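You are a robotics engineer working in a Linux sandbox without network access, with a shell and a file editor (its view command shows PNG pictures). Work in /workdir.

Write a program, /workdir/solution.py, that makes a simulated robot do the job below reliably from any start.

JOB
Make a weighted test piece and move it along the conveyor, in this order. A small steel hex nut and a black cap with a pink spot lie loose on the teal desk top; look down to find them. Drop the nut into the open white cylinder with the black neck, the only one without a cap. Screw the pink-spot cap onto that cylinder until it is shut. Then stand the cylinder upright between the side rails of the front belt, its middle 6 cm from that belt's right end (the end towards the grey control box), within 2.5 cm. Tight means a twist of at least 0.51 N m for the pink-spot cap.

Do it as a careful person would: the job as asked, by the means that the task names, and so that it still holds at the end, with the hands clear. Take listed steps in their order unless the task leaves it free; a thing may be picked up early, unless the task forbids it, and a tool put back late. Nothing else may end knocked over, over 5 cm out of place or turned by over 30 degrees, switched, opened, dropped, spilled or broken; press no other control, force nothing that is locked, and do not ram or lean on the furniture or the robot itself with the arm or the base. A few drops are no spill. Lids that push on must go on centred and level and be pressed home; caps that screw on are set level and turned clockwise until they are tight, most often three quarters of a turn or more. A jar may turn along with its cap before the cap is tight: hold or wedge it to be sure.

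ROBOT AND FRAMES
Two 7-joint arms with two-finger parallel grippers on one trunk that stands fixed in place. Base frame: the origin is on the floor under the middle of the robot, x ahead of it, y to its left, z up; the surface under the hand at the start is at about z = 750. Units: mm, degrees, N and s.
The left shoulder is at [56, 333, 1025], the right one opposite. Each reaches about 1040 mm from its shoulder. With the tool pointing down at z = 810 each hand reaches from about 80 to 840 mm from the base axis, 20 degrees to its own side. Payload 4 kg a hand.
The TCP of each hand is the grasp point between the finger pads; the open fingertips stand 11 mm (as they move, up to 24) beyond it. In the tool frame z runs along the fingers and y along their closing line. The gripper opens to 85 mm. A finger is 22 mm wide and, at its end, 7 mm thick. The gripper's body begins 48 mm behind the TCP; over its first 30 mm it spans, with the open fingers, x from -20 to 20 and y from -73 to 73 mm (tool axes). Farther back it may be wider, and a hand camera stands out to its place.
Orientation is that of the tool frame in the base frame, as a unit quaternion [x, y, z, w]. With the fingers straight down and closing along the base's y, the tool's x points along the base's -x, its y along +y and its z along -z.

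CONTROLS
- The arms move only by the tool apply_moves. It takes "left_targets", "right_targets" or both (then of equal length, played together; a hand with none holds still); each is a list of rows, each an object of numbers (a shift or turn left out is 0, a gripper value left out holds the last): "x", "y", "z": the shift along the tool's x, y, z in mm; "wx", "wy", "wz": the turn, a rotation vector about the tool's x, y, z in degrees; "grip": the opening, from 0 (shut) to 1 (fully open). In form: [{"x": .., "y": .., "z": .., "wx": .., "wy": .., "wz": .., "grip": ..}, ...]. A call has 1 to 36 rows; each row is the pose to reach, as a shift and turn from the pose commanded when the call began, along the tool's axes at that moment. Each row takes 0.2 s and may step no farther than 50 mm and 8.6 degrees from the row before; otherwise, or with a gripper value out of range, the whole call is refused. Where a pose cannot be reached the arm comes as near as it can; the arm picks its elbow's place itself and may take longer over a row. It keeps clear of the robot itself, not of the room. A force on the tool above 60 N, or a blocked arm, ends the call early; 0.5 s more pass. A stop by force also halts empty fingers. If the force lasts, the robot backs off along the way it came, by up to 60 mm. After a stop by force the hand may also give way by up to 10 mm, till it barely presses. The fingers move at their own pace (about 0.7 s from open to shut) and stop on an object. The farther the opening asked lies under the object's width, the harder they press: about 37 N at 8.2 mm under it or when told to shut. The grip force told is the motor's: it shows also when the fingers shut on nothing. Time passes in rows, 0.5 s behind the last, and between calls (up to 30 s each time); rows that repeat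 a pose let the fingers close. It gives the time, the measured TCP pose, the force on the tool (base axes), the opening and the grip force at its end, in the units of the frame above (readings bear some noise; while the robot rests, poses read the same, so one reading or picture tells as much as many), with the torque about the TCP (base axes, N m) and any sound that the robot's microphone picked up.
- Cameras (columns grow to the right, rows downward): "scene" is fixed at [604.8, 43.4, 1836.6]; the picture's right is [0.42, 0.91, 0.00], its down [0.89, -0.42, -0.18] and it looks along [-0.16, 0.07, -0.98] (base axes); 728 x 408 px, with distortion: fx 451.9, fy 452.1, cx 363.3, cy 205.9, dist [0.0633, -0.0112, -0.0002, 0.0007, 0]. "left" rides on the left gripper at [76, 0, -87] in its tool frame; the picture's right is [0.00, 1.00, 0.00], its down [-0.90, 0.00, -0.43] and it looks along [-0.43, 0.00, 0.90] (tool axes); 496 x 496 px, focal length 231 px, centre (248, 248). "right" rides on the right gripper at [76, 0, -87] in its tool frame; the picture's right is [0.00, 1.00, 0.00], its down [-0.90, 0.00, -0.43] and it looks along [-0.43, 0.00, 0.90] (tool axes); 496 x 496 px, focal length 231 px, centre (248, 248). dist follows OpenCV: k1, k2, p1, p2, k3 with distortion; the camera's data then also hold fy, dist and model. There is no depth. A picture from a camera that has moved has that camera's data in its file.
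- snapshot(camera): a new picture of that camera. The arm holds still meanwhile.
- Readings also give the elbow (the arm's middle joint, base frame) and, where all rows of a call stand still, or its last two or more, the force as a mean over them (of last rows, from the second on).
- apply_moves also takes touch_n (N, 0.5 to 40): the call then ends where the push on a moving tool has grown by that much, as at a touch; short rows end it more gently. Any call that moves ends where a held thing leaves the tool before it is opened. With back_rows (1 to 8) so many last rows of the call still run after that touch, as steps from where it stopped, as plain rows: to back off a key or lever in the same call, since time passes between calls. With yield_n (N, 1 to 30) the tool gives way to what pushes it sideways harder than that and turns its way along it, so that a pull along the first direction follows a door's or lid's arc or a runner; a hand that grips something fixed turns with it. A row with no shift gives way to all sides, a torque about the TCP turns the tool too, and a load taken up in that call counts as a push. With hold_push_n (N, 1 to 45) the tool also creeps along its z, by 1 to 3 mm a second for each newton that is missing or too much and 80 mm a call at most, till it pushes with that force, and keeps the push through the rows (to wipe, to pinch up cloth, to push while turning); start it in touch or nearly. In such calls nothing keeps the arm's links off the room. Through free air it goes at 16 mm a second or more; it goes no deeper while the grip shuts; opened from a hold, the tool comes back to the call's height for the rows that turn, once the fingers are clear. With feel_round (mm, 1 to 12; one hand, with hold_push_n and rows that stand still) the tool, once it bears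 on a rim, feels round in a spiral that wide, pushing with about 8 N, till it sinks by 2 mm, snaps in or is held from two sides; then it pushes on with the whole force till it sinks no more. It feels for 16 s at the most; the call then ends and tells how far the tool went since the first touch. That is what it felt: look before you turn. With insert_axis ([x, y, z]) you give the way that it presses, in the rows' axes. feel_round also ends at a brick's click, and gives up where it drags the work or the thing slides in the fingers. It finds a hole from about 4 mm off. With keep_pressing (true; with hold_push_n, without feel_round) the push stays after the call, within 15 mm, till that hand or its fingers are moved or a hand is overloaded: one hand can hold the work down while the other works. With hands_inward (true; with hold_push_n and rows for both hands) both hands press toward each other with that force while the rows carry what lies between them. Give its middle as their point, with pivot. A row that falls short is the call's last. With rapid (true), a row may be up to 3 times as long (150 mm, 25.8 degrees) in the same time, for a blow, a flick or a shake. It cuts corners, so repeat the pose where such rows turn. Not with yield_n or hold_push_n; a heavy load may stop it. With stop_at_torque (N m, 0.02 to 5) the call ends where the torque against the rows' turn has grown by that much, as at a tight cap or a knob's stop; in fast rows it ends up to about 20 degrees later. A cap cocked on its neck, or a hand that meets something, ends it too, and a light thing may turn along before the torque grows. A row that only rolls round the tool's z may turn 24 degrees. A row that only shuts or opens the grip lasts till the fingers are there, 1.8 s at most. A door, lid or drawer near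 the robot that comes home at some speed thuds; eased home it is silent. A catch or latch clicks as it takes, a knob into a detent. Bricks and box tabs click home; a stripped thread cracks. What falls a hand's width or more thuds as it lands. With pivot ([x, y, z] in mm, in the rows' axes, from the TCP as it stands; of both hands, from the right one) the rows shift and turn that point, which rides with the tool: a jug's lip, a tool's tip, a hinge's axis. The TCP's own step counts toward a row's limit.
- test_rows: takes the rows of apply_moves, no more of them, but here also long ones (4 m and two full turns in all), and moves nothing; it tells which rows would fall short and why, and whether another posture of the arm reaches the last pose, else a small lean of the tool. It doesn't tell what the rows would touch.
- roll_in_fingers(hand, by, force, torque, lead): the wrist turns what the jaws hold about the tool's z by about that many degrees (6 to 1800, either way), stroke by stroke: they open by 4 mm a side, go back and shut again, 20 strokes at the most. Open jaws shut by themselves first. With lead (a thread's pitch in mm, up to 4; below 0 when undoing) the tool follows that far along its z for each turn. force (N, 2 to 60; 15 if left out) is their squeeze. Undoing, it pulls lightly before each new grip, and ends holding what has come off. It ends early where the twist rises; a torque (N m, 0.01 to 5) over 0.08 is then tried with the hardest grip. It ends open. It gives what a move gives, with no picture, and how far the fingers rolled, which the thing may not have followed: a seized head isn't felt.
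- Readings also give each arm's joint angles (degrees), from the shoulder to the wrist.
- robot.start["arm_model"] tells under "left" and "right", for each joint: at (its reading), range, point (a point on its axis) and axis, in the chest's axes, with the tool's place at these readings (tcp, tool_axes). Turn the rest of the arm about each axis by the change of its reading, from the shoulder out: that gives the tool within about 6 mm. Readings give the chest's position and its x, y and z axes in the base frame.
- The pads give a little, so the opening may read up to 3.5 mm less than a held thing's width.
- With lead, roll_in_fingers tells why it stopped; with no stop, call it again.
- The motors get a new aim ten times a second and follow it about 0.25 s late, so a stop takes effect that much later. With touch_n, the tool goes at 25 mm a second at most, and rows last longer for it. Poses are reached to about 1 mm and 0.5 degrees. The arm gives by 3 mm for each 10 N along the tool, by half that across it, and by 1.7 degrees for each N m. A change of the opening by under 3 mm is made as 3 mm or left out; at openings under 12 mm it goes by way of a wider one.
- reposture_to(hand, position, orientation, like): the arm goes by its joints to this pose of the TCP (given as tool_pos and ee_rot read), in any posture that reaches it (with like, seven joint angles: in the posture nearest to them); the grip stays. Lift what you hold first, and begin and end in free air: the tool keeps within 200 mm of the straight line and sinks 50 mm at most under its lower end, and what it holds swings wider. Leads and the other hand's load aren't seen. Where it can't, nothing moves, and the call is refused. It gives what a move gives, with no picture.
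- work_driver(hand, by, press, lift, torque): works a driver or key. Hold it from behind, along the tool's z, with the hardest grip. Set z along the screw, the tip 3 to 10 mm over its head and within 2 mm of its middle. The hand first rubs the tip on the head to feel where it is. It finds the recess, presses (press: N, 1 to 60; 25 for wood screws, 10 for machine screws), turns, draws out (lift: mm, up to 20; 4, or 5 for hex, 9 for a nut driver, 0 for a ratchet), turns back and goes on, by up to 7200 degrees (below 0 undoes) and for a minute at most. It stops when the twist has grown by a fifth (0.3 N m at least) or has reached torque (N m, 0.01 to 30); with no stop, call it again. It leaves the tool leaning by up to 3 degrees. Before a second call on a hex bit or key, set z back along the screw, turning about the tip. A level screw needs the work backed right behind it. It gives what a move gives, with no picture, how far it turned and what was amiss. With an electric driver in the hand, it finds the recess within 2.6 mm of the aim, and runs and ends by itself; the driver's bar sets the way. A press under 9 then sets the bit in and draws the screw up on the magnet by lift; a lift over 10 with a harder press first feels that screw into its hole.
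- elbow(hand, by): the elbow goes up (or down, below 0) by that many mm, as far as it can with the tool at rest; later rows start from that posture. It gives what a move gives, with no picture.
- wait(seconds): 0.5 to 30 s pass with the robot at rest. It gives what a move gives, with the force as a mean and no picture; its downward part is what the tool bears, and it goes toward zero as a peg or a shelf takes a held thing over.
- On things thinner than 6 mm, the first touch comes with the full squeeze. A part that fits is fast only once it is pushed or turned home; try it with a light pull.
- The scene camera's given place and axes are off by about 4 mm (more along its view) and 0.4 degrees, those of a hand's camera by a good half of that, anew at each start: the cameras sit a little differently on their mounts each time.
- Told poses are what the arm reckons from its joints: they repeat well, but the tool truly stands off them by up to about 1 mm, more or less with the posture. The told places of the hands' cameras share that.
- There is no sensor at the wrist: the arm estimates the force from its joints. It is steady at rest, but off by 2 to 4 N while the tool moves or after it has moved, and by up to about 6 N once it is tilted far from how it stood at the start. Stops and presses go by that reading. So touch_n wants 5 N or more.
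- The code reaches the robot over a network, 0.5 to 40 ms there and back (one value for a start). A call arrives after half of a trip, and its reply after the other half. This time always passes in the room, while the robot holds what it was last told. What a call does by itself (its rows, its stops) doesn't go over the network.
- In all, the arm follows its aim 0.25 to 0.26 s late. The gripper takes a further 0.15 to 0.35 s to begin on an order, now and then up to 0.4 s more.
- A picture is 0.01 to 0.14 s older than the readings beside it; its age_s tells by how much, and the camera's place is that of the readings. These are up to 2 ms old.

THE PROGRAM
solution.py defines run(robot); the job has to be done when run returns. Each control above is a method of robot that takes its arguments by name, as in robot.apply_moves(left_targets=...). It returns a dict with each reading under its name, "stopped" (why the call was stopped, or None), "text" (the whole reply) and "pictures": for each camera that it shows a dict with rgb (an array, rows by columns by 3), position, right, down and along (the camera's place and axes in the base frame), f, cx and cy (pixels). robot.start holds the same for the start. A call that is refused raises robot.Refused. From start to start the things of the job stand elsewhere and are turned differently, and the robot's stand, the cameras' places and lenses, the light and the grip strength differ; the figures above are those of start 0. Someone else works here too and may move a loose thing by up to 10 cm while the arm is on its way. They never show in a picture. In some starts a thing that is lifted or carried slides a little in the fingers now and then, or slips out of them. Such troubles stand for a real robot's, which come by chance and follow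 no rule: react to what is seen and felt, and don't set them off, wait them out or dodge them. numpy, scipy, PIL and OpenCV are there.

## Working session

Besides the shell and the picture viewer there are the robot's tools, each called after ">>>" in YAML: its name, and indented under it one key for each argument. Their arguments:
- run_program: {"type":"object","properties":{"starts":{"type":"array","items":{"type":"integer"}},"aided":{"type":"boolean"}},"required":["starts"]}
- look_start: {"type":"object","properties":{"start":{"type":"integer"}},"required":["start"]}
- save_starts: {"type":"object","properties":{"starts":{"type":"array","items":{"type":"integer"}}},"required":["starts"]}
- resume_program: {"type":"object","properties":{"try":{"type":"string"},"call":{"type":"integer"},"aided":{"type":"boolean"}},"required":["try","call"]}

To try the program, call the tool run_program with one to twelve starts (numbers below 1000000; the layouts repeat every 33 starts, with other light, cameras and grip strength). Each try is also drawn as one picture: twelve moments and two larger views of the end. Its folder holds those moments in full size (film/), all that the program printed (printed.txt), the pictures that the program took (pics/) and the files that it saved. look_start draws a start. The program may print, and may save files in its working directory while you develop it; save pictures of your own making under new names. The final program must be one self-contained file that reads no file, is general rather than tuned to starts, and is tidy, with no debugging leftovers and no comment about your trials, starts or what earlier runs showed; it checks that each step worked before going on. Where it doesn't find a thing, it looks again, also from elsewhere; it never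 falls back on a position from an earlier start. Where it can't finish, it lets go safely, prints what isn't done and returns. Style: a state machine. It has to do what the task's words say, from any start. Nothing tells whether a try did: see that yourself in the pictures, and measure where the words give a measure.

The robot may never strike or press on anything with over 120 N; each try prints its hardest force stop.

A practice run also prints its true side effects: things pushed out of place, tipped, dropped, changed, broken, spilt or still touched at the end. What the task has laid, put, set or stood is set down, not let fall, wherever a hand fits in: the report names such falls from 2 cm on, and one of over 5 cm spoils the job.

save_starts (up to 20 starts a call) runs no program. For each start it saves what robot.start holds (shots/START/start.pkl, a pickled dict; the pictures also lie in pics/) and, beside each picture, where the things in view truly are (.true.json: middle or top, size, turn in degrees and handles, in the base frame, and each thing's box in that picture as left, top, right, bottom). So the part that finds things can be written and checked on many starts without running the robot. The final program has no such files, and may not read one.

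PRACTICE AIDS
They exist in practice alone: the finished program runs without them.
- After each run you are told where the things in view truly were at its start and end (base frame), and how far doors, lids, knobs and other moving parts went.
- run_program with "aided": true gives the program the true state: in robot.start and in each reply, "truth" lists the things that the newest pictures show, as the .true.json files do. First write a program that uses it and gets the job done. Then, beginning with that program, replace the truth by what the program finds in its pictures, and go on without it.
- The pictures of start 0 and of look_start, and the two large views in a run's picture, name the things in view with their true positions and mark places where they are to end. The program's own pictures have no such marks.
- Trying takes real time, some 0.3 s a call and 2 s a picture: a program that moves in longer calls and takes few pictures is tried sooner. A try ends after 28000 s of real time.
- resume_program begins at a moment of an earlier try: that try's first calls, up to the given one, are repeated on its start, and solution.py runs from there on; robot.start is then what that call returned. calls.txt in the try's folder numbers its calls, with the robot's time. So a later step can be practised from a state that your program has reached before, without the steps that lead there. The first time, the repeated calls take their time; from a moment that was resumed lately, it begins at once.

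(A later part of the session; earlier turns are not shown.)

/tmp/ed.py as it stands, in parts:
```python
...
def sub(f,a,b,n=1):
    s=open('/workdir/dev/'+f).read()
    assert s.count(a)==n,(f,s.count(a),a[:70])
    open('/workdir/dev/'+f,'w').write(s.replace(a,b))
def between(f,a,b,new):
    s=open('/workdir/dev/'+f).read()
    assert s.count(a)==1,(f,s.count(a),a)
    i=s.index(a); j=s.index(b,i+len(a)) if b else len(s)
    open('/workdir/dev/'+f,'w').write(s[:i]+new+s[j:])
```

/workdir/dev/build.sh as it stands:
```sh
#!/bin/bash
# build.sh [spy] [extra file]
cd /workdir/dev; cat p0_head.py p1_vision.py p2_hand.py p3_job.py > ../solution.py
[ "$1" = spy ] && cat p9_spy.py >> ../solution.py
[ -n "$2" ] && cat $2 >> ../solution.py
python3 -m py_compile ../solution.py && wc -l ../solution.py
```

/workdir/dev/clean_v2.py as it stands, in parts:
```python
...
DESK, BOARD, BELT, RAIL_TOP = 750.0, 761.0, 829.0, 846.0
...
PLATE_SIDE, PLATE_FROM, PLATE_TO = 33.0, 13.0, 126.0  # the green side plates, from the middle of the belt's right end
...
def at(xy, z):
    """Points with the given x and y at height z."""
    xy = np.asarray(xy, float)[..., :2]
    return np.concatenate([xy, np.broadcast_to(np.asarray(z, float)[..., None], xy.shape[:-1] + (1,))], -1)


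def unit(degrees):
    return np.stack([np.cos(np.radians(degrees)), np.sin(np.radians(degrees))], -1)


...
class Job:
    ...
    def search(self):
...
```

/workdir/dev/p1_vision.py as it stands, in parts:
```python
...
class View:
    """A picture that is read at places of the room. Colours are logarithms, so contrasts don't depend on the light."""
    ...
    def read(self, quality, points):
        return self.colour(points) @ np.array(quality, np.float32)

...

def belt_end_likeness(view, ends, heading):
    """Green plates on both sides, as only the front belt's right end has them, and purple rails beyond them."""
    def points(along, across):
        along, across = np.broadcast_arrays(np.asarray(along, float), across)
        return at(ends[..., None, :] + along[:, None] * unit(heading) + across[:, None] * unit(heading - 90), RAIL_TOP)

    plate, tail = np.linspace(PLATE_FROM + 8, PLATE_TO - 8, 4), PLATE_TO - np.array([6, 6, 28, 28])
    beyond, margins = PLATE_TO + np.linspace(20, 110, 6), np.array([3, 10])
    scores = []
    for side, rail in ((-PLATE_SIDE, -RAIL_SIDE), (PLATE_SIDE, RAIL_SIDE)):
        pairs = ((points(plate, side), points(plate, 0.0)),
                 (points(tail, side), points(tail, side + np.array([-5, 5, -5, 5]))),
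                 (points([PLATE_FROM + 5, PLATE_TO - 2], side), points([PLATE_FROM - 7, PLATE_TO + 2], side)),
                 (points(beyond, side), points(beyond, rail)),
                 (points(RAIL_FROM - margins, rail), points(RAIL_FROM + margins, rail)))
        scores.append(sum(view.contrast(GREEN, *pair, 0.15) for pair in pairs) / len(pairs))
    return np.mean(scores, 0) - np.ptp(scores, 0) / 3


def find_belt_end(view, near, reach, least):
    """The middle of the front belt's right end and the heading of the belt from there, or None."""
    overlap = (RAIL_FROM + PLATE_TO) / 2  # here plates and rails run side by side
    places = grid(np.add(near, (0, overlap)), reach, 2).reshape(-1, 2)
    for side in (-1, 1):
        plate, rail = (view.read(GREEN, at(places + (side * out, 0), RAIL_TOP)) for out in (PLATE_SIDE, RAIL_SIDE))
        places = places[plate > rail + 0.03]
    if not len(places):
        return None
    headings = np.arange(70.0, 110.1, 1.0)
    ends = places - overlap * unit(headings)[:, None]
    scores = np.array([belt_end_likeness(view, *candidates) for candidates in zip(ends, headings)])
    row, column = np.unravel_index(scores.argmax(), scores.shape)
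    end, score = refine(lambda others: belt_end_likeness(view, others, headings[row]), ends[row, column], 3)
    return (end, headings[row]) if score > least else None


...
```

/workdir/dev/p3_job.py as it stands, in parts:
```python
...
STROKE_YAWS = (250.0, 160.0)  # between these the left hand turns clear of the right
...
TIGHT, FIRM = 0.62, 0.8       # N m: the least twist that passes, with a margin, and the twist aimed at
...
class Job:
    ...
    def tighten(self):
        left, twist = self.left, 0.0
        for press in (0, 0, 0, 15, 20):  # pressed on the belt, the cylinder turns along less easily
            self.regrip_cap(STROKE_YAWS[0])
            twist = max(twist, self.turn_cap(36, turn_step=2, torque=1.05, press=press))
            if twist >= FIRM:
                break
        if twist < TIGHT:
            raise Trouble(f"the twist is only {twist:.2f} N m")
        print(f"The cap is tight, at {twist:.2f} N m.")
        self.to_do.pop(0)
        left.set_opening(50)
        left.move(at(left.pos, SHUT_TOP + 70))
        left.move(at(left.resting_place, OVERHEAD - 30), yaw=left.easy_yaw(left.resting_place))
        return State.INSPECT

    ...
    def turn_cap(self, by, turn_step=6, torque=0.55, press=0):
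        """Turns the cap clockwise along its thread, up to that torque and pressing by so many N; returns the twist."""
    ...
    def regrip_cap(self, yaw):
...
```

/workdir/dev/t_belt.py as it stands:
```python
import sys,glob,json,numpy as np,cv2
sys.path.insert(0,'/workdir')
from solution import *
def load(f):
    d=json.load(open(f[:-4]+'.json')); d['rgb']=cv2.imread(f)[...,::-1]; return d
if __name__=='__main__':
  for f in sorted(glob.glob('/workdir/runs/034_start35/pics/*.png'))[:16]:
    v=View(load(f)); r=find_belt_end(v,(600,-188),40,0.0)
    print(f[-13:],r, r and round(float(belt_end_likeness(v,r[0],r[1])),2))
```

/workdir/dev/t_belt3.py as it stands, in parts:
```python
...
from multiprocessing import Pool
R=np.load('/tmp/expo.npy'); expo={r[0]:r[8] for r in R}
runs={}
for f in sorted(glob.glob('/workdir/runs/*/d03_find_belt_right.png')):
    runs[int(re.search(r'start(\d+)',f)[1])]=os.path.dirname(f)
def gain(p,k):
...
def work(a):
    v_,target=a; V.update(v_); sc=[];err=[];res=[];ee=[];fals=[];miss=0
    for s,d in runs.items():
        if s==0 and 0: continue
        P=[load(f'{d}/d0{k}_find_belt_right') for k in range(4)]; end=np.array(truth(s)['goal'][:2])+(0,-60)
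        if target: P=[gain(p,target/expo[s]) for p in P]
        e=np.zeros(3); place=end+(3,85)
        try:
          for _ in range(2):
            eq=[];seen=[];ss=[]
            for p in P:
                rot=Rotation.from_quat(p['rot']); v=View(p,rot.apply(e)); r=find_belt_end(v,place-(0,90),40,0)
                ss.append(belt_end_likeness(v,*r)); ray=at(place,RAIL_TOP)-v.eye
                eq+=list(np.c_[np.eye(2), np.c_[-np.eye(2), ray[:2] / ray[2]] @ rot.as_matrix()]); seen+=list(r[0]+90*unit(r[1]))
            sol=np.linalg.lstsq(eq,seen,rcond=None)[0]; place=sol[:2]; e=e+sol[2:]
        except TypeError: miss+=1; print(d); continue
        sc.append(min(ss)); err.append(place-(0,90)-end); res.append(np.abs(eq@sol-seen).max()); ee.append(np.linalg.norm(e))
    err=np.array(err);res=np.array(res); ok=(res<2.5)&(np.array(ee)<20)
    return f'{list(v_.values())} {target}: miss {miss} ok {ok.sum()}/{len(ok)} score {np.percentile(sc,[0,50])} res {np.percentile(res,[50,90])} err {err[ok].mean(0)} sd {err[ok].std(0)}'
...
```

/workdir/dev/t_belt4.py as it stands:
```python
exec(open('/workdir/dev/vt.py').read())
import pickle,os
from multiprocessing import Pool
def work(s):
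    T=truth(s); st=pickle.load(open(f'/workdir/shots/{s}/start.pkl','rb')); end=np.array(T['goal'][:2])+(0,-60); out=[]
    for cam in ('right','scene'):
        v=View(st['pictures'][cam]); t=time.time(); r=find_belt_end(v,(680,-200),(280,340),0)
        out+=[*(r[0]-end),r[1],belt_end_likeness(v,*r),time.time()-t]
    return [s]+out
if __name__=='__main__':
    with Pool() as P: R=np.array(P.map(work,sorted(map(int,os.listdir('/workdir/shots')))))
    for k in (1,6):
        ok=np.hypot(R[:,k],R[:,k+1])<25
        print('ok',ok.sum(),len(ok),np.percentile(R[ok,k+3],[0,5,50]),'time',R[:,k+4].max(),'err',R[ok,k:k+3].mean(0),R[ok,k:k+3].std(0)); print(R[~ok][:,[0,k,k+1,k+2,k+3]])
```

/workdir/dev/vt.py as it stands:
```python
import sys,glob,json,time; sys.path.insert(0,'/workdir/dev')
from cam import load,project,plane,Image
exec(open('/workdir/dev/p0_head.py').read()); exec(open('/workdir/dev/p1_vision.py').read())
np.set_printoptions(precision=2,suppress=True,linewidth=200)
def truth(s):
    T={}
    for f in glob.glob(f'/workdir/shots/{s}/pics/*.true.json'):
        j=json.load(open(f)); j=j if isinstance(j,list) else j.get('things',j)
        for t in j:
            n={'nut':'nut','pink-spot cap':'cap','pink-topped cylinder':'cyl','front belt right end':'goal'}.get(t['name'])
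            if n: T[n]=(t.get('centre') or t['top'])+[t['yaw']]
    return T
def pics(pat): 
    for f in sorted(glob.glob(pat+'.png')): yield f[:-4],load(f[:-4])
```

```bash
cd /workdir; cat > dev/t_belt5.py <<'EOF'
exec(open('/workdir/dev/vt.py').read())
import os,re,pickle
from multiprocessing import Pool
R=np.load('/tmp/expo.npy'); expo={r[0]:r[8] for r in R}
runs={}
for f in sorted(glob.glob('/workdir/runs/*/d03_find_belt_right.png')):
    if os.path.exists(f.replace('d03_find_belt_right','d04_find_cylinder_left')): runs[int(re.search(r'start(\d+)',f)[1])]=os.path.dirname(f)
def gain(p,k):
    p=dict(p); p['rgb']=np.clip(p['rgb']*float(k),0,255).astype(np.uint8); return p
src=open('/workdir/dev/p1_vision.py').read()
def edit(*pairs):
    s=src
    for a,b in pairs: assert a in s,a; s=s.replace(a,b)
    return s
soft=lambda k:[('def belt_end_likeness(view, ends, heading):','def belt_end_likeness(view, ends, heading, full=0.15):'),('*pair, 0.15)','*pair, full)'),('(view, others, headings[row])','(view, others, headings[row], %g)'%k)]
sharp=[('(points([PLATE_FROM + 5, PLATE_TO - 2], side), points([PLATE_FROM - 7, PLATE_TO + 2], side))','(points([PLATE_FROM + 5, PLATE_TO - 2.5, PLATE_TO - 0.8], side), points([PLATE_FROM - 7, PLATE_TO + 2.5, PLATE_TO + 0.8], side))')]
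sharp2=[('(points([PLATE_FROM + 5, PLATE_TO - 2], side), points([PLATE_FROM - 7, PLATE_TO + 2], side))','(points([PLATE_TO - 2.5, PLATE_TO - 0.6], side), points([PLATE_TO + 2.5, PLATE_TO + 0.6], side))')]
old=open('/workdir/dev/clean_v2.py').read()
VAR={'old':old,'now':src,'soft.5':edit(*soft(.5)),'sharp':edit(*sharp),'sharp+soft.4':edit(*sharp,*soft(.4)),'sharp2':edit(*sharp2),'sharp2+soft.4':edit(*sharp2,*soft(.4))}
def work(a):
    name,target,ridge=a; g=dict(globals()); exec(VAR[name],g); err=[];res=[];ee=[];miss=0
    for s,d in runs.items():
        P=[load(f'{d}/d0{k}_find_belt_right') for k in range(4)]; end=np.array(truth(s)['goal'][:2])+(0,-60)
        if target: P=[gain(p,target/expo[s]) for p in P]
        e=np.zeros(3); place=end+(3,85)
        try:
          for _ in range(2):
            eq=[];seen=[]
            for p in P:
                rot=Rotation.from_quat(p['rot']); v=View(p,rot.apply(e)); r=g['find_belt_end'](v,place-(0,90),40,0)
                ray=at(place,RAIL_TOP)-v.eye
                eq+=list(np.c_[np.eye(2), np.c_[-np.eye(2), ray[:2] / ray[2]] @ rot.as_matrix()]); seen+=list(r[0]+90*unit(r[1]))
            sol=np.linalg.lstsq(eq+list(ridge*np.eye(5)[2:]),seen+list(-ridge*e),rcond=None)[0]; place=sol[:2]; e=e+sol[2:]
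        except TypeError: miss+=1; continue
        err.append(place-(0,90)-end); res.append(np.abs(eq@sol-seen).max()); ee.append(e)
    err=np.array(err);res=np.array(res); ee=np.array(ee); ok=(res<2.5)&(np.linalg.norm(ee,axis=1)<20)
    return f'{a}: miss {miss} ok {ok.sum()}/{len(ok)} res {np.percentile(res,[50,90])} err {err[ok].mean(0)} sd {err[ok].std(0)} eye {ee[ok].mean(0)} sd {ee[ok].std(0)} max {np.abs(ee[ok]).max():.1f}'
if __name__=='__main__':
    with Pool() as P:
        for l in P.map(work,[(v,t,0) for t in (0,215) for v in VAR]+[(v,t,.25) for t in (0,215) for v in ('now','sharp2')],1): print(l)
EOF
OMP_NUM_THREADS=1 python3 dev/t_belt5.py 2>&1 | grep -v Warn
```

```text
('old', 0, 0): miss 0 ok 36/36 res [0.6  0.85] err [-1.66  1.28] sd [0.74 0.88] eye [ 0.57  0.14 -2.61] sd [1.58 1.64 2.66] max 6.3
('now', 0, 0): miss 0 ok 36/36 res [0.75 1.19] err [-1.93  0.95] sd [0.73 0.94] eye [ 0.47 -0.12 -1.88] sd [1.67 1.53 3.2 ] max 13.5
('soft.5', 0, 0): miss 0 ok 36/36 res [0.47 0.79] err [-1.56  1.14] sd [0.65 0.85] eye [ 0.57  0.08 -1.12] sd [1.71 1.59 2.71] max 7.0
('sharp', 0, 0): miss 0 ok 36/36 res [0.56 0.94] err [-1.93  0.89] sd [0.79 0.97] eye [ 0.38 -0.09 -0.84] sd [1.88 1.5  2.2 ] max 6.6
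('sharp+soft.4', 0, 0): miss 0 ok 36/36 res [0.3  0.64] err [-1.59  1.  ] sd [0.62 0.67] eye [ 0.65  0.09 -0.82] sd [1.66 1.58 2.25] max 5.3
('sharp2', 0, 0): miss 0 ok 36/36 res [0.49 0.74] err [-1.81  1.03] sd [0.57 0.66] eye [ 0.67 -0.13 -0.75] sd [1.66 1.51 2.33] max 6.8
('sharp2+soft.4', 0, 0): miss 0 ok 36/36 res [0.32 0.5 ] err [-1.54  0.82] sd [0.62 0.66] eye [ 0.7   0.15 -0.93] sd [1.64 1.59 2.23] max 5.2
('old', 215, 0): miss 1 ok 15/35 res [ 3.04 16.77] err [-0.86  2.01] sd [1.3  1.35] eye [ 0.83  0.28 -2.47] sd [1.81 1.73 2.42] max 6.9
('now', 215, 0): miss 0 ok 35/36 res [0.67 1.38] err [-1.3   1.54] sd [1.18 0.93] eye [ 0.3   0.12 -0.53] sd [1.9  1.68 2.15] max 5.0
('soft.5', 215, 0): miss 0 ok 35/36 res [0.66 1.21] err [-1.39  1.78] sd [0.82 0.96] eye [ 0.33 -0.04 -0.92] sd [1.79 1.65 2.24] max 5.6
('sharp', 215, 0): miss 0 ok 35/36 res [0.8  1.89] err [-1.3   1.15] sd [0.78 0.87] eye [ 0.82  0.09 -1.89] sd [1.69 1.62 3.57] max 15.3
('sharp+soft.4', 215, 0): miss 0 ok 34/36 res [0.9  1.81] err [-1.17  1.46] sd [0.69 0.89] eye [ 0.91 -0.03 -2.5 ] sd [1.72 1.79 2.94] max 10.2
('sharp2', 215, 0): miss 0 ok 34/36 res [0.98 1.69] err [-1.37  1.03] sd [0.83 0.81] eye [ 0.81  0.12 -1.68] sd [1.55 1.65 2.34] max 7.1
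('sharp2+soft.4', 215, 0): miss 0 ok 34/36 res [0.91 1.36] err [-1.12  1.19] sd [0.72 0.94] eye [ 0.81  0.24 -2.13] sd [1.53 1.65 2.43] max 8.4
('now', 0, 0.25): miss 0 ok 36/36 res [0.77 1.17] err [-1.93  0.71] sd [0.81 0.89] eye [ 0.2   0.08 -1.16] sd [1.76 1.65 1.99] max 6.4
('sharp2', 0, 0.25): miss 0 ok 36/36 res [0.56 0.77] err [-1.82  0.87] sd [0.62 0.74] eye [ 0.53 -0.04 -0.52] sd [1.56 1.48 1.62] max 4.0
('now', 215, 0.25): miss 0 ok 35/36 res [0.68 1.24] err [-1.28  1.58] sd [0.93 1.03] eye [ 0.28  0.01 -0.15] sd [1.63 1.66 1.64] max 4.4
('sharp2', 215, 0.25): miss 0 ok 34/36 res [0.79 1.56] err [-1.36  0.85] sd [0.85 0.8 ] eye [ 0.68  0.3  -0.89] sd [1.51 1.61 1.49] max 3.9
```

```bash
cd /workdir && cat > /tmp/e.py <<'EOF'
exec(open('/workdir/dev/ed.py').read())
sub('p1_vision.py','(points([PLATE_FROM + 5, PLATE_TO - 2], side), points([PLATE_FROM - 7, PLATE_TO + 2], side))','(points(PLATE_TO - margins / 4, side), points(PLATE_TO + margins / 4, side))')
between('p3_job.py','        left, twist = self.left, 0.0','        if twist < TIGHT:','''        left, twists = self.left, [0.0]
        for press in (0, 0, 0, 15, 20, 20):  # pressed on the belt, the cylinder turns along less easily
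            self.regrip_cap(STROKE_YAWS[0])
            twists.append(self.turn_cap(36, turn_step=2, torque=1.05, press=press))
            twist = sorted(twists)[-2]  # the reading is rough, so a twist counts once two strokes have reached it
            if twist >= FIRM:
                break
''')
EOF
python3 /tmp/e.py; dev/build.sh; awk 'length>120{print FILENAME": "FNR}' solution.py; cp solution.py dev/clean_v3.py;  python3 dev/t_belt.py; OMP_NUM_THREADS=1 python3 dev/t_belt4.py; dev/build.sh spy; cat dev/x_tight.py; for r in 018 019 020 021 022 023; do python3 dev/sum.py $r 2>/dev/null| grep -o "== .*\|turn_cap.*\|REL [0-9]*" | tr '\n' ' ' | sed 's/== /\n/g'; done
```

```text
1062 ../solution.py
/000_left.png (array([ 597.2, -191.4]), np.float64(90.0)) 0.55
000_right.png (array([ 594.6, -188. ]), np.float64(90.0)) 0.59
000_scene.png (array([ 599.8, -196.4]), np.float64(90.0)) 0.84
006_right.png (array([ 596.43250268, -190.18400799]), np.float64(91.0)) 0.76
011_right.png (array([ 597.83250268, -189.98400799]), np.float64(91.0)) 0.72
013_right.png (array([ 597.6, -190.6]), np.float64(90.0)) 0.88
016_right.png (array([ 596.76749732, -191.58400799]), np.float64(89.0)) 0.73
018_right.png (array([ 598.6, -189.2]), np.float64(90.0)) 0.73
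022_right.png (array([ 600.03250268, -190.78400799]), np.float64(91.0)) 0.74
025_right.png (array([ 598.63250268, -190.58400799]), np.float64(91.0)) 0.71
029_right.png (array([ 592.93555285, -213.93603684]), np.float64(88.0)) 0.52
032_right.png (array([ 596.8, -191.4]), np.float64(90.0)) 0.74
035_right.png (array([ 597.6, -190. ]), np.float64(90.0)) 0.77
038_right.png (array([ 596.4, -189.8]), np.float64(90.0)) 0.78
042_right.png (array([ 597.63250268, -190.18400799]), np.float64(91.0)) 0.85
045_right.png (array([ 600.23250268, -192.18400799]), np.float64(91.0)) 0.69
ok 73 73 [0.59 0.6  0.74] time 0.544074535369873 err [-2.64 -0.47 89.96] [2.7  1.95 0.56]
[]
ok 73 73 [0.39 0.73 0.83] time 0.6583998203277588 err [-1.04 -0.12 90.01] [4.39 5.28 0.48]
[]
1112 ../solution.py

def body(j):
    j.cap_axis=j.cylinder=np.array([600.2,338.5])
    for press in (0,0,0,6,6,12,12,18):
        j.regrip_cap(250); j.turn_cap(36,turn_step=2,torque=1.1,press=press)
    j.left.set_opening(50)

018_start1 REL 270 
018_start2 REL 265 
018_start4 REL 270 
018_start9 REL 260 
019_start10 turn_cap -0.06 0.09 0.14 0.55 1.1 ; pink_top 0.25999999046325684 0.25 REL 269 
019_start4 turn_cap -0.06 0.04 -0.01 0.55 1.1 ; pink_top 0.25 0.23000000417232513 REL 270 
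019_start6 turn_cap 0.02 0.22 0.14 0.55 0.56 0.72 ; pink_top 0.18000000715255737 0.1899999976158142 REL 263 
019_start8 turn_cap 0.04 0.14 0.01 0.55 0.68 ; pink_top 0.23000000417232513 0.20000000298023224 REL 262 
020_start11 turn_cap -0.05 0.16 -0.11 0.55 0.86 ; pink_top 0.20000000298023224 0.20000000298023224 REL 264 
020_start13 turn_cap 0.01 -0.0 -0.15 0.55 0.7 0.74 0.86 ; pink_top 0.23999999463558197 0.23000000417232513 REL 262 
020_start14 turn_cap 0.11 0.1 -0.12 0.55 0.74 0.86 ; pink_top 0.23000000417232513 0.2199999988079071 REL 264 
020_start16 turn_cap 0.0 -0.01 0.18 0.55 0.82 ; pink_top 0.18000000715255737 0.17000000178813934 REL 264 
020_start17 turn_cap -0.04 0.06 -0.05 0.55 0.68 0.64 0.43 ; pink_top 0.25 0.23000000417232513 REL 262 
020_start18 turn_cap 0.01 0.12 0.28 0.55 0.3 0.88 ; pink_top 0.23999999463558197 0.23999999463558197 REL 263 
021_start17 turn_cap 0.48 0.94 1.1 0.73 0.9 0.58 0.42 1.1 
022_start19 turn_cap 0.11 0.13 -0.06 0.55 0.68 1.05 ; pink_top 0.29 0.27 REL 263 
022_start21 turn_cap -0.01 0.06 0.2 0.55 1.05 ; pink_top 0.28 0.26 REL 263 
022_start22 turn_cap 0.06 0.12 -0.04 0.55 1.0 ; pink_top 0.31 0.29 REL 268 
022_start23 turn_cap -0.05 0.08 0.13 0.55 0.83 ; pink_top 0.24 0.22 REL 263 
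022_start24 turn_cap 0.05 0.05 -0.14 0.55 1.05 ; pink_top 0.23 0.24 REL 263 
022_start25 turn_cap 0.06 0.04 0.18 0.55 0.65 0.92 ; pink_top 0.31 0.3 REL 262 
022_start26 turn_cap -0.04 -0.16 0.02 0.55 0.43 1.05 ; pink_top 0.3 0.28 REL 270 
023_start27 turn_cap 0.09 0.14 0.1 0.55 0.95 ; pink_top 0.27 0.26 REL 264 
023_start28 turn_cap 0.06 0.02 -0.01 0.55 1.05 ; pink_top 0.29 0.27 REL 264 
023_start29 turn_cap 0.15 -0.01 -0.04 0.55 0.82 ; pink_top 0.22 0.21 REL 270 
023_start30 turn_cap 0.05 0.1 0.04 0.55 0.91 ; pink_top 0.24 0.22 REL 266 
023_start31 turn_cap -0.11 0.16 -0.06 0.55 1.05 ; pink_top 0.26 0.24 REL 271 
023_start32 turn_cap 0.03 -0.03 0.12 0.55 0.84 ; pink_top 0.23 0.22 REL 264 
```

>>> run_program:
  starts: [1001,17,9,4]
  aided: true

```text
start 1001: the program ran to its end; ended at 218 s after 120 calls; force stops 0; side effects: none; picture: runs/038_start1001/film.png
truly, at the start (base frame, mm): nut middle [376.0, -161.0, 754.0], turned 32.0 degrees; pink-topped cylinder middle [600.0, 289.0, 864.0], turned -90.0 degrees; front belt right end top [598.0, -130.0, 829.0], turned -90.0 degrees; front drive wheel middle [590.0, -166.0, 801.0], turned to 0.0 degrees (shut 0.0, open 360.0); pink-spot cap middle [420.0, -70.0, 756.0], turned -90.0 degrees; sensor lead middle [584.0, -178.0, 759.0]; speed table note middle [519.0, -271.0, 751.0], its own corners [[466.0, -221.0, 750.0], [466.0, -321.0, 750.0], [571.0, -321.0, 750.0], [571.0, -221.0, 750.0]], 100% lying open; front belt selector middle [496.0, -372.0, 802.0], turned to 0.0 degrees (shut -45.0, open 45.0); control lead middle [679.0, -187.0, 788.0]; power switch middle [559.0, -360.0, 796.0], turned to 11.0 degrees (shut -11.0, open 11.0); pin note middle [611.0, -261.0, 750.0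], its own corners [[587.0, -220.0, 750.0], [606.0, -308.0, 750.0], [636.0, -301.0, 750.0], [617.0, -213.0, 750.0]], 100% lying open; rear belt selector middle [496.0, -438.0, 802.0], turned to 0.0 degrees (shut -45.0, open 45.0)
truly, at the end (base frame, mm): pink-topped cylinder middle [597.0, -130.0, 864.0], turned -145.0 degrees; pink-spot cap middle [597.0, -130.0, 896.0], turned 51.0 degrees; front drive wheel middle [590.0, -166.0, 801.0], turned to 0.0 degrees (shut 0.0, open 360.0); sensor lead middle [584.0, -178.0, 759.0]; control lead middle [679.0, -187.0, 788.0]; speed table note middle [519.0, -271.0, 751.0], its own corners [[466.0, -221.0, 750.0], [466.0, -321.0, 750.0], [571.0, -321.0, 750.0], [571.0, -221.0, 750.0]], 100% lying open; pin note middle [611.0, -261.0, 750.0], its own corners [[587.0, -220.0, 750.0], [606.0, -308.0, 750.0], [636.0, -301.0, 750.0], [617.0, -213.0, 750.0]], 100% lying open; front idler wheel middle [591.0, 309.0, 801.0], turned to 0.0 degrees (shut 0.0, open 360.0); wiring list middle [757.0, -256.0, 750.0], turned -87.0 degrees; rear drive wheel middle [843.0, -154.0, 801.0], turned to 0.0 degrees (shut 0.0, open 360.0); jog button middle [559.0, -485.0, 794.0], slid to -0.0 (shut 0.0, open 3.0); mains cord middle [675.0, -428.0, 757.0]; speed dial middle [496.0, -504.0, 802.0], turned to 90.0 degrees (shut 0.0, open 180.0); reset button middle [559.0, -520.0, 794.0], slid to -0.0 (shut 0.0, open 3.0); black laptop middle [753.0, -428.0, 760.0], turned -80.0 degrees; laptop lid middle [886.0, -404.0, 885.0], turned to 100.9 degrees (shut 0.0, open 135.0)
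truly, parts that move: front drive wheel turns from 0 (shut) to 360 (open) degrees: 0 at the start, 0 to 0 on the way, 0 at the end; front belt selector turns from -45 (shut) to 45 (open) degrees: 0 at the start, 0 to 0 on the way, 0 at the end; power switch turns from -11 (shut) to 11 (open) degrees: 11 at the start, 11 to 11 on the way, 11 at the end; rear belt selector turns from -45 (shut) to 45 (open) degrees: 0 at the start, 0 to 0 on the way, 0 at the end; jog button slides from 0 (shut) to 3 (open) mm: -0 at the start, -0 to -0 on the way, -0 at the end; laptop lid turns from 0 (shut) to 135 (open) degrees: 100.9 at the start, 100.9 to 100.9 on the way, 100.9 at the end; speed dial turns from 0 (shut) to 180 (open) degrees: 90 at the start, 90 to 90 on the way, 90 at the end; rear drive wheel turns from 0 (shut) to 360 (open) degrees: 0 at the start, 0 to 0 on the way, 0 at the end
The cap is tight, at 0.81 N m.
The test piece is made and stands at the belt's right end.

start 17: the program ran to its end; ended at 258 s after 157 calls; force stops 0; side effects: none; picture: runs/038_start17/film.png
truly, at the start (base frame, mm): nut middle [344.0, -181.0, 754.0], turned -86.0 degrees; pink-topped cylinder middle [600.0, 339.0, 864.0], turned -90.0 degrees; front belt right end top [598.0, -80.0, 829.0], turned -90.0 degrees; front drive wheel middle [590.0, -116.0, 801.0], turned to 0.0 degrees (shut 0.0, open 360.0); pink-spot cap middle [420.0, -20.0, 756.0], turned -90.0 degrees; sensor lead middle [584.0, -128.0, 759.0]; speed table note middle [519.0, -221.0, 751.0], its own corners [[466.0, -171.0, 750.0], [466.0, -271.0, 750.0], [571.0, -271.0, 750.0], [571.0, -171.0, 750.0]], 100% lying open; front belt selector middle [496.0, -322.0, 802.0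], turned to 0.0 degrees (shut -45.0, open 45.0); control lead middle [679.0, -137.0, 788.0]; power switch middle [559.0, -310.0, 796.0], turned to 11.0 degrees (shut -11.0, open 11.0); pin note middle [611.0, -211.0, 750.0], its own corners [[587.0, -170.0, 750.0], [606.0, -258.0, 750.0], [636.0, -251.0, 750.0], [617.0, -163.0, 750.0]], 100% lying open; rear belt selector middle [496.0, -388.0, 802.0], turned to 0.0 degrees (shut -45.0, open 45.0)
truly, at the end (base frame, mm): pink-topped cylinder middle [596.0, -80.0, 864.0], turned -147.0 degrees; pink-spot cap middle [596.0, -80.0, 896.0], turned 20.0 degrees; front drive wheel middle [590.0, -116.0, 801.0], turned to 0.0 degrees (shut 0.0, open 360.0); sensor lead middle [584.0, -128.0, 759.0]; control lead middle [679.0, -137.0, 788.0]; speed table note middle [519.0, -221.0, 751.0], its own corners [[466.0, -171.0, 750.0], [466.0, -271.0, 750.0], [571.0, -271.0, 750.0], [571.0, -171.0, 750.0]], 100% lying open; pin note middle [611.0, -211.0, 750.0], its own corners [[587.0, -170.0, 750.0], [606.0, -258.0, 750.0], [636.0, -251.0, 750.0], [617.0, -163.0, 750.0]], 100% lying open; front idler wheel middle [591.0, 359.0, 801.0], turned to 0.0 degrees (shut 0.0, open 360.0); wiring list middle [757.0, -206.0, 750.0], turned -87.0 degrees; rear drive wheel middle [843.0, -104.0, 801.0], turned to 0.0 degrees (shut 0.0, open 360.0); mains cord middle [675.0, -378.0, 757.0]; reset button middle [559.0, -470.0, 794.0], slid to -0.0 (shut 0.0, open 3.0); black laptop middle [753.0, -378.0, 760.0], turned -80.0 degrees; laptop lid middle [886.0, -354.0, 885.0], turned to 100.9 degrees (shut 0.0, open 135.0); sealed antistatic sachet middle [886.0, -204.0, 753.0], turned -81.0 degrees; emergency stop button middle [558.0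, -521.0, 819.0], slid to 0.0 (shut 0.0, open 6.0)
truly, parts that move: front drive wheel turns from 0 (shut) to 360 (open) degrees: 0 at the start, 0 to 0 on the way, 0 at the end; front belt selector turns from -45 (shut) to 45 (open) degrees: 0 at the start, 0 to 0 on the way, 0 at the end; power switch turns from -11 (shut) to 11 (open) degrees: 11 at the start, 11 to 11 on the way, 11 at the end; rear belt selector turns from -45 (shut) to 45 (open) degrees: 0 at the start, 0 to 0 on the way, 0 at the end; jog button slides from 0 (shut) to 3 (open) mm: -0 at the start, -0 to -0 on the way, -0 at the end; laptop lid turns from 0 (shut) to 135 (open) degrees: 100.9 at the start, 100.9 to 100.9 on the way, 100.9 at the end; front idler wheel turns from 0 (shut) to 360 (open) degrees: 0 at the start, 0 to 0 on the way, 0 at the end; rear drive wheel turns from 0 (shut) to 360 (open) degrees: 0 at the start, 0 to 0 on the way, 0 at the end
Trouble while bringing to the cylinder: stopped in row 10 (left hand): the held thing left the tool; the commanded pose is now the measured one.
Trouble while bringing to the cylinder: stopped in row 12 (left hand): the held thing left the tool; the commanded pose is now the measured one.
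The cap is tight, at 0.80 N m.
The test piece is made and stands at the belt's right end.

start 9: the program ran to its end; ended at 321 s after 180 calls; force stops 0; side effects: none; picture: runs/038_start9/film.png
truly, at the start (base frame, mm): nut middle [212.0, -159.0, 754.0], turned 76.0 degrees; pink-topped cylinder middle [600.0, 289.0, 864.0], turned -90.0 degrees; front belt right end top [598.0, -130.0, 829.0], turned -90.0 degrees; pink-spot cap middle [420.0, -70.0, 756.0], turned -90.0 degrees
truly, at the end (base frame, mm): pink-topped cylinder middle [598.0, -129.0, 864.0], turned -180.0 degrees; front belt right end top [598.0, -130.0, 829.0], turned -90.0 degrees; pink-spot cap middle [598.0, -129.0, 896.0], turned -23.0 degrees; front drive wheel middle [590.0, -166.0, 801.0], turned to 0.0 degrees (shut 0.0, open 360.0); sensor lead middle [584.0, -178.0, 759.0]; control lead middle [679.0, -187.0, 788.0]; speed table note middle [519.0, -271.0, 751.0], its own corners [[466.0, -221.0, 750.0], [466.0, -321.0, 750.0], [571.0, -321.0, 750.0], [571.0, -221.0, 750.0]], 100% lying open; power switch middle [559.0, -360.0, 796.0], turned to 11.0 degrees (shut -11.0, open 11.0); pin note middle [611.0, -261.0, 750.0], its own corners [[587.0, -220.0, 750.0], [606.0, -308.0, 750.0], [636.0, -301.0, 750.0], [617.0, -213.0, 750.0]], 100% lying open; front idler wheel middle [591.0, 309.0, 801.0], turned to 0.0 degrees (shut 0.0, open 360.0); wiring list middle [757.0, -256.0, 750.0], turned -87.0 degrees; rear drive wheel middle [843.0, -154.0, 801.0], turned to 0.0 degrees (shut 0.0, open 360.0); mains cord middle [675.0, -428.0, 757.0]; black laptop middle [753.0, -428.0, 760.0], turned -80.0 degrees; laptop lid middle [886.0, -404.0, 885.0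], turned to 100.9 degrees (shut 0.0, open 135.0); sealed antistatic sachet middle [886.0, -254.0, 753.0], turned -81.0 degrees
truly, parts that move: front idler wheel turns from 0 (shut) to 360 (open) degrees: 0 at the start, 0 to 0 on the way, 0 at the end; front drive wheel turns from 0 (shut) to 360 (open) degrees: 0 at the start, 0 to 0 on the way, 0 at the end; power switch turns from -11 (shut) to 11 (open) degrees: 11 at the start, 11 to 11 on the way, 11 at the end; front belt selector turns from -45 (shut) to 45 (open) degrees: 0 at the start, 0 to 0 on the way, 0 at the end; rear belt selector turns from -45 (shut) to 45 (open) degrees: 0 at the start, 0 to 0 on the way, 0 at the end; jog button slides from 0 (shut) to 3 (open) mm: -0 at the start, -0 to -0 on the way, -0 at the end; rear drive wheel turns from 0 (shut) to 360 (open) degrees: 0 at the start, 0 to 0 on the way, 0 at the end; rear idler wheel turns from 0 (shut) to 360 (open) degrees: 0 at the start, 0 to 0 on the way, 0 at the end
Trouble while aiming at the neck: the nut has slid in the fingers.
Trouble while aiming at the neck: the cap has slid in the fingers.
The cap is tight, at 0.90 N m.
The test piece is made and stands at the belt's right end.

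start 4: the program ran to its end; ended at 270 s after 171 calls; force stops 0; side effects: none; picture: runs/038_start4/film.png
truly, at the start (base frame, mm): nut middle [382.0, -247.0, 754.0], turned 92.0 degrees; pink-topped cylinder middle [600.0, 289.0, 864.0], turned -90.0 degrees; front belt right end top [598.0, -130.0, 829.0], turned -90.0 degrees; front drive wheel middle [590.0, -166.0, 801.0], turned to 0.0 degrees (shut 0.0, open 360.0); pink-spot cap middle [420.0, -70.0, 756.0], turned -90.0 degrees; sensor lead middle [584.0, -178.0, 759.0]; speed table note middle [519.0, -271.0, 751.0], its own corners [[466.0, -221.0, 750.0], [466.0, -321.0, 750.0], [571.0, -321.0, 750.0], [571.0, -221.0, 750.0]], 100% lying open; front belt selector middle [496.0, -372.0, 802.0], turned to 0.0 degrees (shut -45.0, open 45.0); front idler wheel middle [591.0, 309.0, 801.0], turned to 0.0 degrees (shut 0.0, open 360.0); control lead middle [679.0, -187.0, 788.0]; power switch middle [559.0, -360.0, 796.0], turned to 11.0 degrees (shut -11.0, open 11.0); pin note middle [611.0, -261.0, 750.0], its own corners [[587.0, -220.0, 750.0], [606.0, -308.0, 750.0], [636.0, -301.0, 750.0], [617.0, -213.0, 750.0]], 100% lying open; rear belt selector middle [496.0, -438.0, 802.0], turned to 0.0 degrees (shut -45.0, open 45.0)
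truly, at the end (base frame, mm): pink-topped cylinder middle [598.0, -128.0, 864.0], turned -114.0 degrees; front belt right end top [598.0, -130.0, 829.0], turned -90.0 degrees; pink-spot cap middle [598.0, -128.0, 896.0], turned 53.0 degrees; front drive wheel middle [590.0, -166.0, 801.0], turned to 0.0 degrees (shut 0.0, open 360.0); sensor lead middle [584.0, -178.0, 759.0]; control lead middle [679.0, -187.0, 788.0]; speed table note middle [519.0, -271.0, 751.0], its own corners [[466.0, -221.0, 750.0], [466.0, -321.0, 750.0], [571.0, -321.0, 750.0], [571.0, -221.0, 750.0]], 100% lying open; power switch middle [559.0, -360.0, 796.0], turned to 11.0 degrees (shut -11.0, open 11.0); pin note middle [611.0, -261.0, 750.0], its own corners [[587.0, -220.0, 750.0], [606.0, -308.0, 750.0], [636.0, -301.0, 750.0], [617.0, -213.0, 750.0]], 100% lying open; front belt selector middle [496.0, -372.0, 802.0], turned to 0.0 degrees (shut -45.0, open 45.0); front idler wheel middle [591.0, 309.0, 801.0], turned to 0.0 degrees (shut 0.0, open 360.0); wiring list middle [757.0, -256.0, 750.0], turned -87.0 degrees; rear drive wheel middle [843.0, -154.0, 801.0], turned to 0.0 degrees (shut 0.0, open 360.0); mains cord middle [675.0, -428.0, 757.0]; black laptop middle [753.0, -428.0, 760.0], turned -80.0 degrees; laptop lid middle [886.0, -404.0, 885.0], turned to 100.9 degrees (shut 0.0, open 135.0)
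truly, parts that move: front drive wheel turns from 0 (shut) to 360 (open) degrees: 0 at the start, 0 to 0 on the way, 0 at the end; front belt selector turns from -45 (shut) to 45 (open) degrees: 0 at the start, 0 to 0 on the way, 0 at the end; front idler wheel turns from 0 (shut) to 360 (open) degrees: 0 at the start, 0 to 0 on the way, 0 at the end; power switch turns from -11 (shut) to 11 (open) degrees: 11 at the start, 11 to 11 on the way, 11 at the end; rear belt selector turns from -45 (shut) to 45 (open) degrees: 0 at the start, 0 to 0 on the way, 0 at the end; jog button slides from 0 (shut) to 3 (open) mm: -0 at the start, -0 to -0 on the way, -0 at the end; rear drive wheel turns from 0 (shut) to 360 (open) degrees: 0 at the start, 0 to 0 on the way, 0 at the end; speed dial turns from 0 (shut) to 180 (open) degrees: 90 at the start, 90 to 90 on the way, 90 at the end
Trouble while bringing to the cylinder: stopped in row 7 (left hand): the held thing left the tool; the commanded pose is now the measured one.
Trouble while bringing to the cylinder: stopped in row 15 (left hand): the held thing left the tool; the commanded pose is now the measured one.
Trouble while bringing to the cylinder: stopped in row 6 (left hand): the held thing left the tool; the commanded pose is now the measured one.
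The cap is tight, at 1.05 N m.
The test piece is made and stands at the belt's right end.
```

```bash
cd /workdir && python3 dev/sum.py 038; for d in runs/038*; do grep -o "^#[0-9]* [0-9.]* [a-z_]*\|nut\[[^]]*\]" $d/log.txt | paste -sd' ' | sed 's/ #/\n#/g' | awk '{k=$4$5$6$7$8; if(k!=p) print; p=k}' | tail -3; done; cp dev/clean_v3.py solution.py
```

```text
== 038_start1001
sight [596.36,-99.31] [599.41,289.1] ; nut_glint 0.37 1.76 ; slide [-0.73,0.0,-0.51,0.0,0.0,0.0] [-2.65,-0.33,2.34,0.0,-1.4,-0.9] ; turn_cap 0.0 -0.06 0.09 0.55 0.82 0.88
 drop [598.9, 288.4, 898.6] [599, 288, 902, 145, 0] [600, 289, 864, -90, 0] -> [606, 296, 841, 138, 90] [600, 289, 864, -90, 0]
 set [599.2, 289.4, 896.7] [602, 290, 905, 10, 1] [600, 289, 864, -90, 0] felt
  END [ 0.8 -0.4 0.0] [ 1.4 0.8 -1.2] [ 596.3 -189.3] 89.6 [ 596.9 -129.9] 325.0  REL 264 [598.0, -130.0, 829.0, -90.0, 0] [597.0, -130.0, 864.0, -145.0, 0]
== 038_start17
sight [595.05,-47.91] [599.84,339.76] ; nut_glint 0.46 1.95 ; slide [-0.69,0.0,-0.48,0.0,0.0,0.0] [0.49,0.09,0.7,0.0,0.31,0.64] ; turn_cap 0.02 0.01 -0.04 0.55 0.8 0.32 1.05
 drop [599.7, 340.0, 898.8] [601, 340, 904, 85, 1] [599, 339, 864, -90, 0] -> [601, 340, 837, 77, 0] [599, 339, 864, -90, 0]
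 set [599.8, 339.6, 891.4] [600, 339, 898, -12, 0] [600, 339, 864, -90, 0] 
  END [1.2 1.9 2.0] [ 1.3 2.3 -0.0 ] [ 595.0 -137.9] 89.4 [595.6 -77.1] 348.8  REL 271 [598.0, -80.0, 829.0, -90.0, 0] [596.0, -80.0, 864.0, -147.0, 0]
== 038_start4
sight [596.27,-98.88] [598.42,289.25] ; nut_glint 0.39 1.54 ; slide [0.5,0.0,0.35,0.0,0.0,0.0] [0.26,-0.59,1.07,0.0,0.27,0.96] ; turn_cap -0.05 0.18 0.08 0.55 1.05 1.05
 drop [598.7, 289.5, 897.3] [600, 290, 902, -95, 1] [600, 289, 864, -90, 0] -> [606, 284, 837, -81, 0] [600, 288, 864, -90, 0]
 set [598.4, 287.8, 891.0] [600, 289, 898, -13, 0] [600, 289, 864, -90, 0] 
  END [ 1.3 -0.2 3.9] [-3.0 1.0 1.6] [ 596.2 -188.8 ] 89.7 [ 596.7 -128.2] 294.7  REL 270 [598.0, -130.0, 829.0, -90.0, 0] [598.0, -128.0, 864.0, -114.0, 0]
== 038_start9
sight [595.77,-98.79] [600.81,289.25] ; nut_glint 0.11 1.39 ; slide [2.21,0.0,1.54,0.0,0.0,0.0] [0.23,0.0,0.16,0.0,0.0,0.0] [-1.32,1.17,6.85,0.0,-1.92,4.23] [0.18,1.32,0.41,0.0,0.7,0.01] ; turn_cap 0.05 -0.11 0.1 0.55 0.9 0.77 0.68 1.05
 drop [601.9, 288.5, 896.4] [601, 288, 901, 84, 1] [600, 289, 864, -90, 0] -> [606, 284, 837, -15, 180] [600, 289, 864, -90, 0]
 set [601.5, 288.9, 898.8] [601, 288, 905, -24, 0] [600, 289, 864, -90, 0] felt
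  END [-0.6 -0.2 0.6] [-2.0 -0.9 -1.3 ] [ 595.7 -188.7] 89.3 [ 596.6 -127.6] 375.7  REL 269 [598.0, -130.0, 829.0, -90.0, 0] [598.0, -129.0, 864.0, -180.0, 0]
#113 192.1 carry nut[607, 285, 848, 86, 90]
#114 209.2 carry nut[606, -131, 849, 86, 90]
#115 212.3 inspect nut[606, -131, 841, 86, 90]
#135 210.1 tighten nut[601, 338, 838, 36, 1]
#138 217.3 tighten nut[600, 337, 838, 22, 1]
#142 223.2 inspect nut[601, 337, 837, 22, 0]
#165 262.2 carry nut[601, -134, 843, -105, 0]
#166 265.2 inspect nut[602, -134, 837, -105, 0]
#167 266.7 inspect nut[602, -134, 837, -106, 0]
#173 295.9 carry nut[598, 281, 844, -100, 180]
#174 313.1 carry nut[594, -134, 844, -103, 179]
#175 316.1 inspect nut[594, -134, 837, -103, 180]
```

View /workdir/runs/038_start17/film.png

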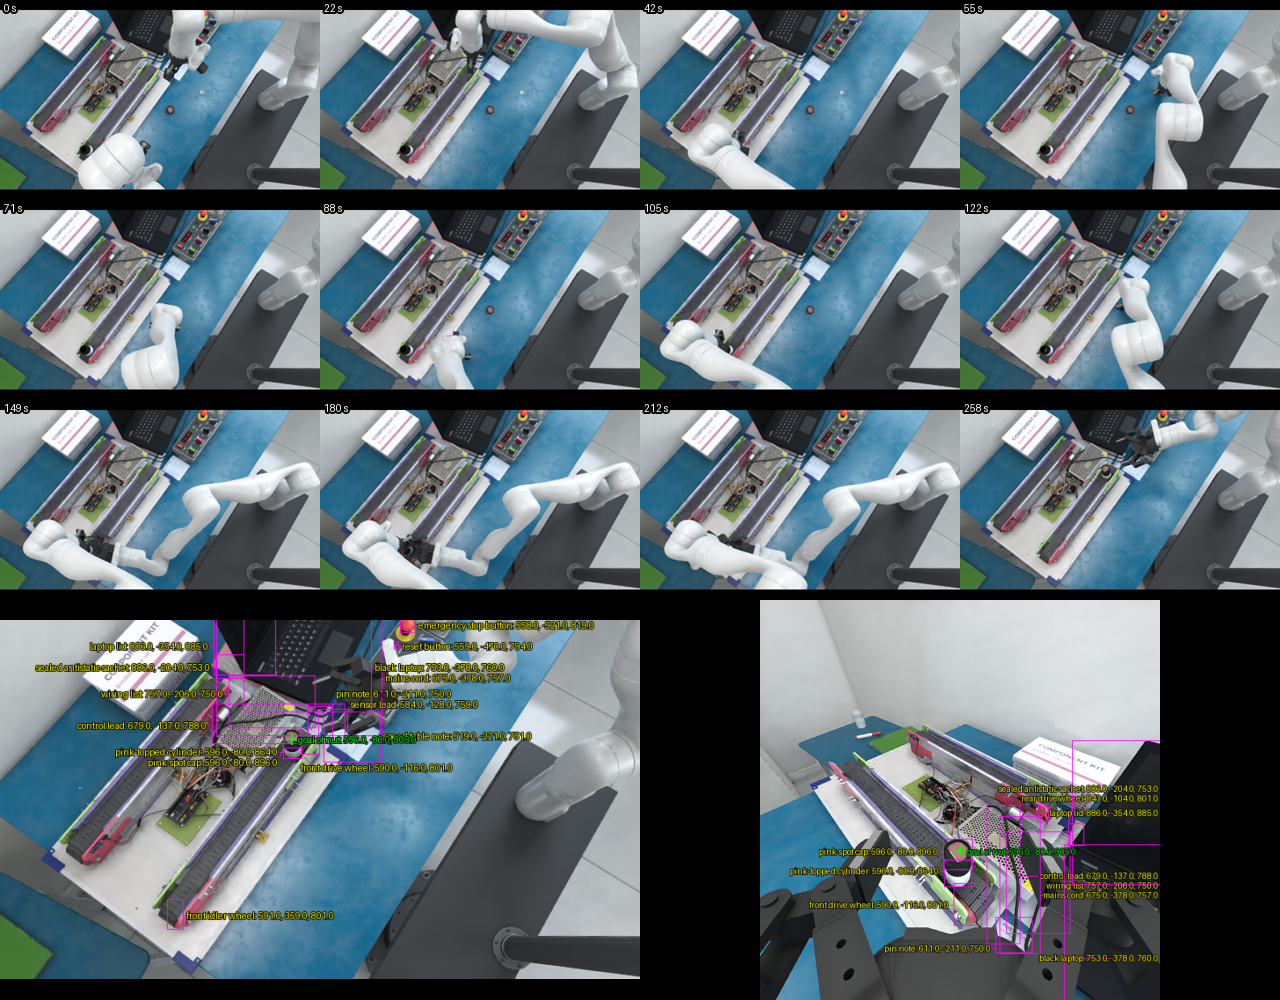

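```bash
cd /workdir && dev/build.sh && cmp solution.py dev/clean_v3.py && grep -n "truth\|open(\|imwrite\|json\|pickle" solution.py
```

```text
1062 ../solution.py
```

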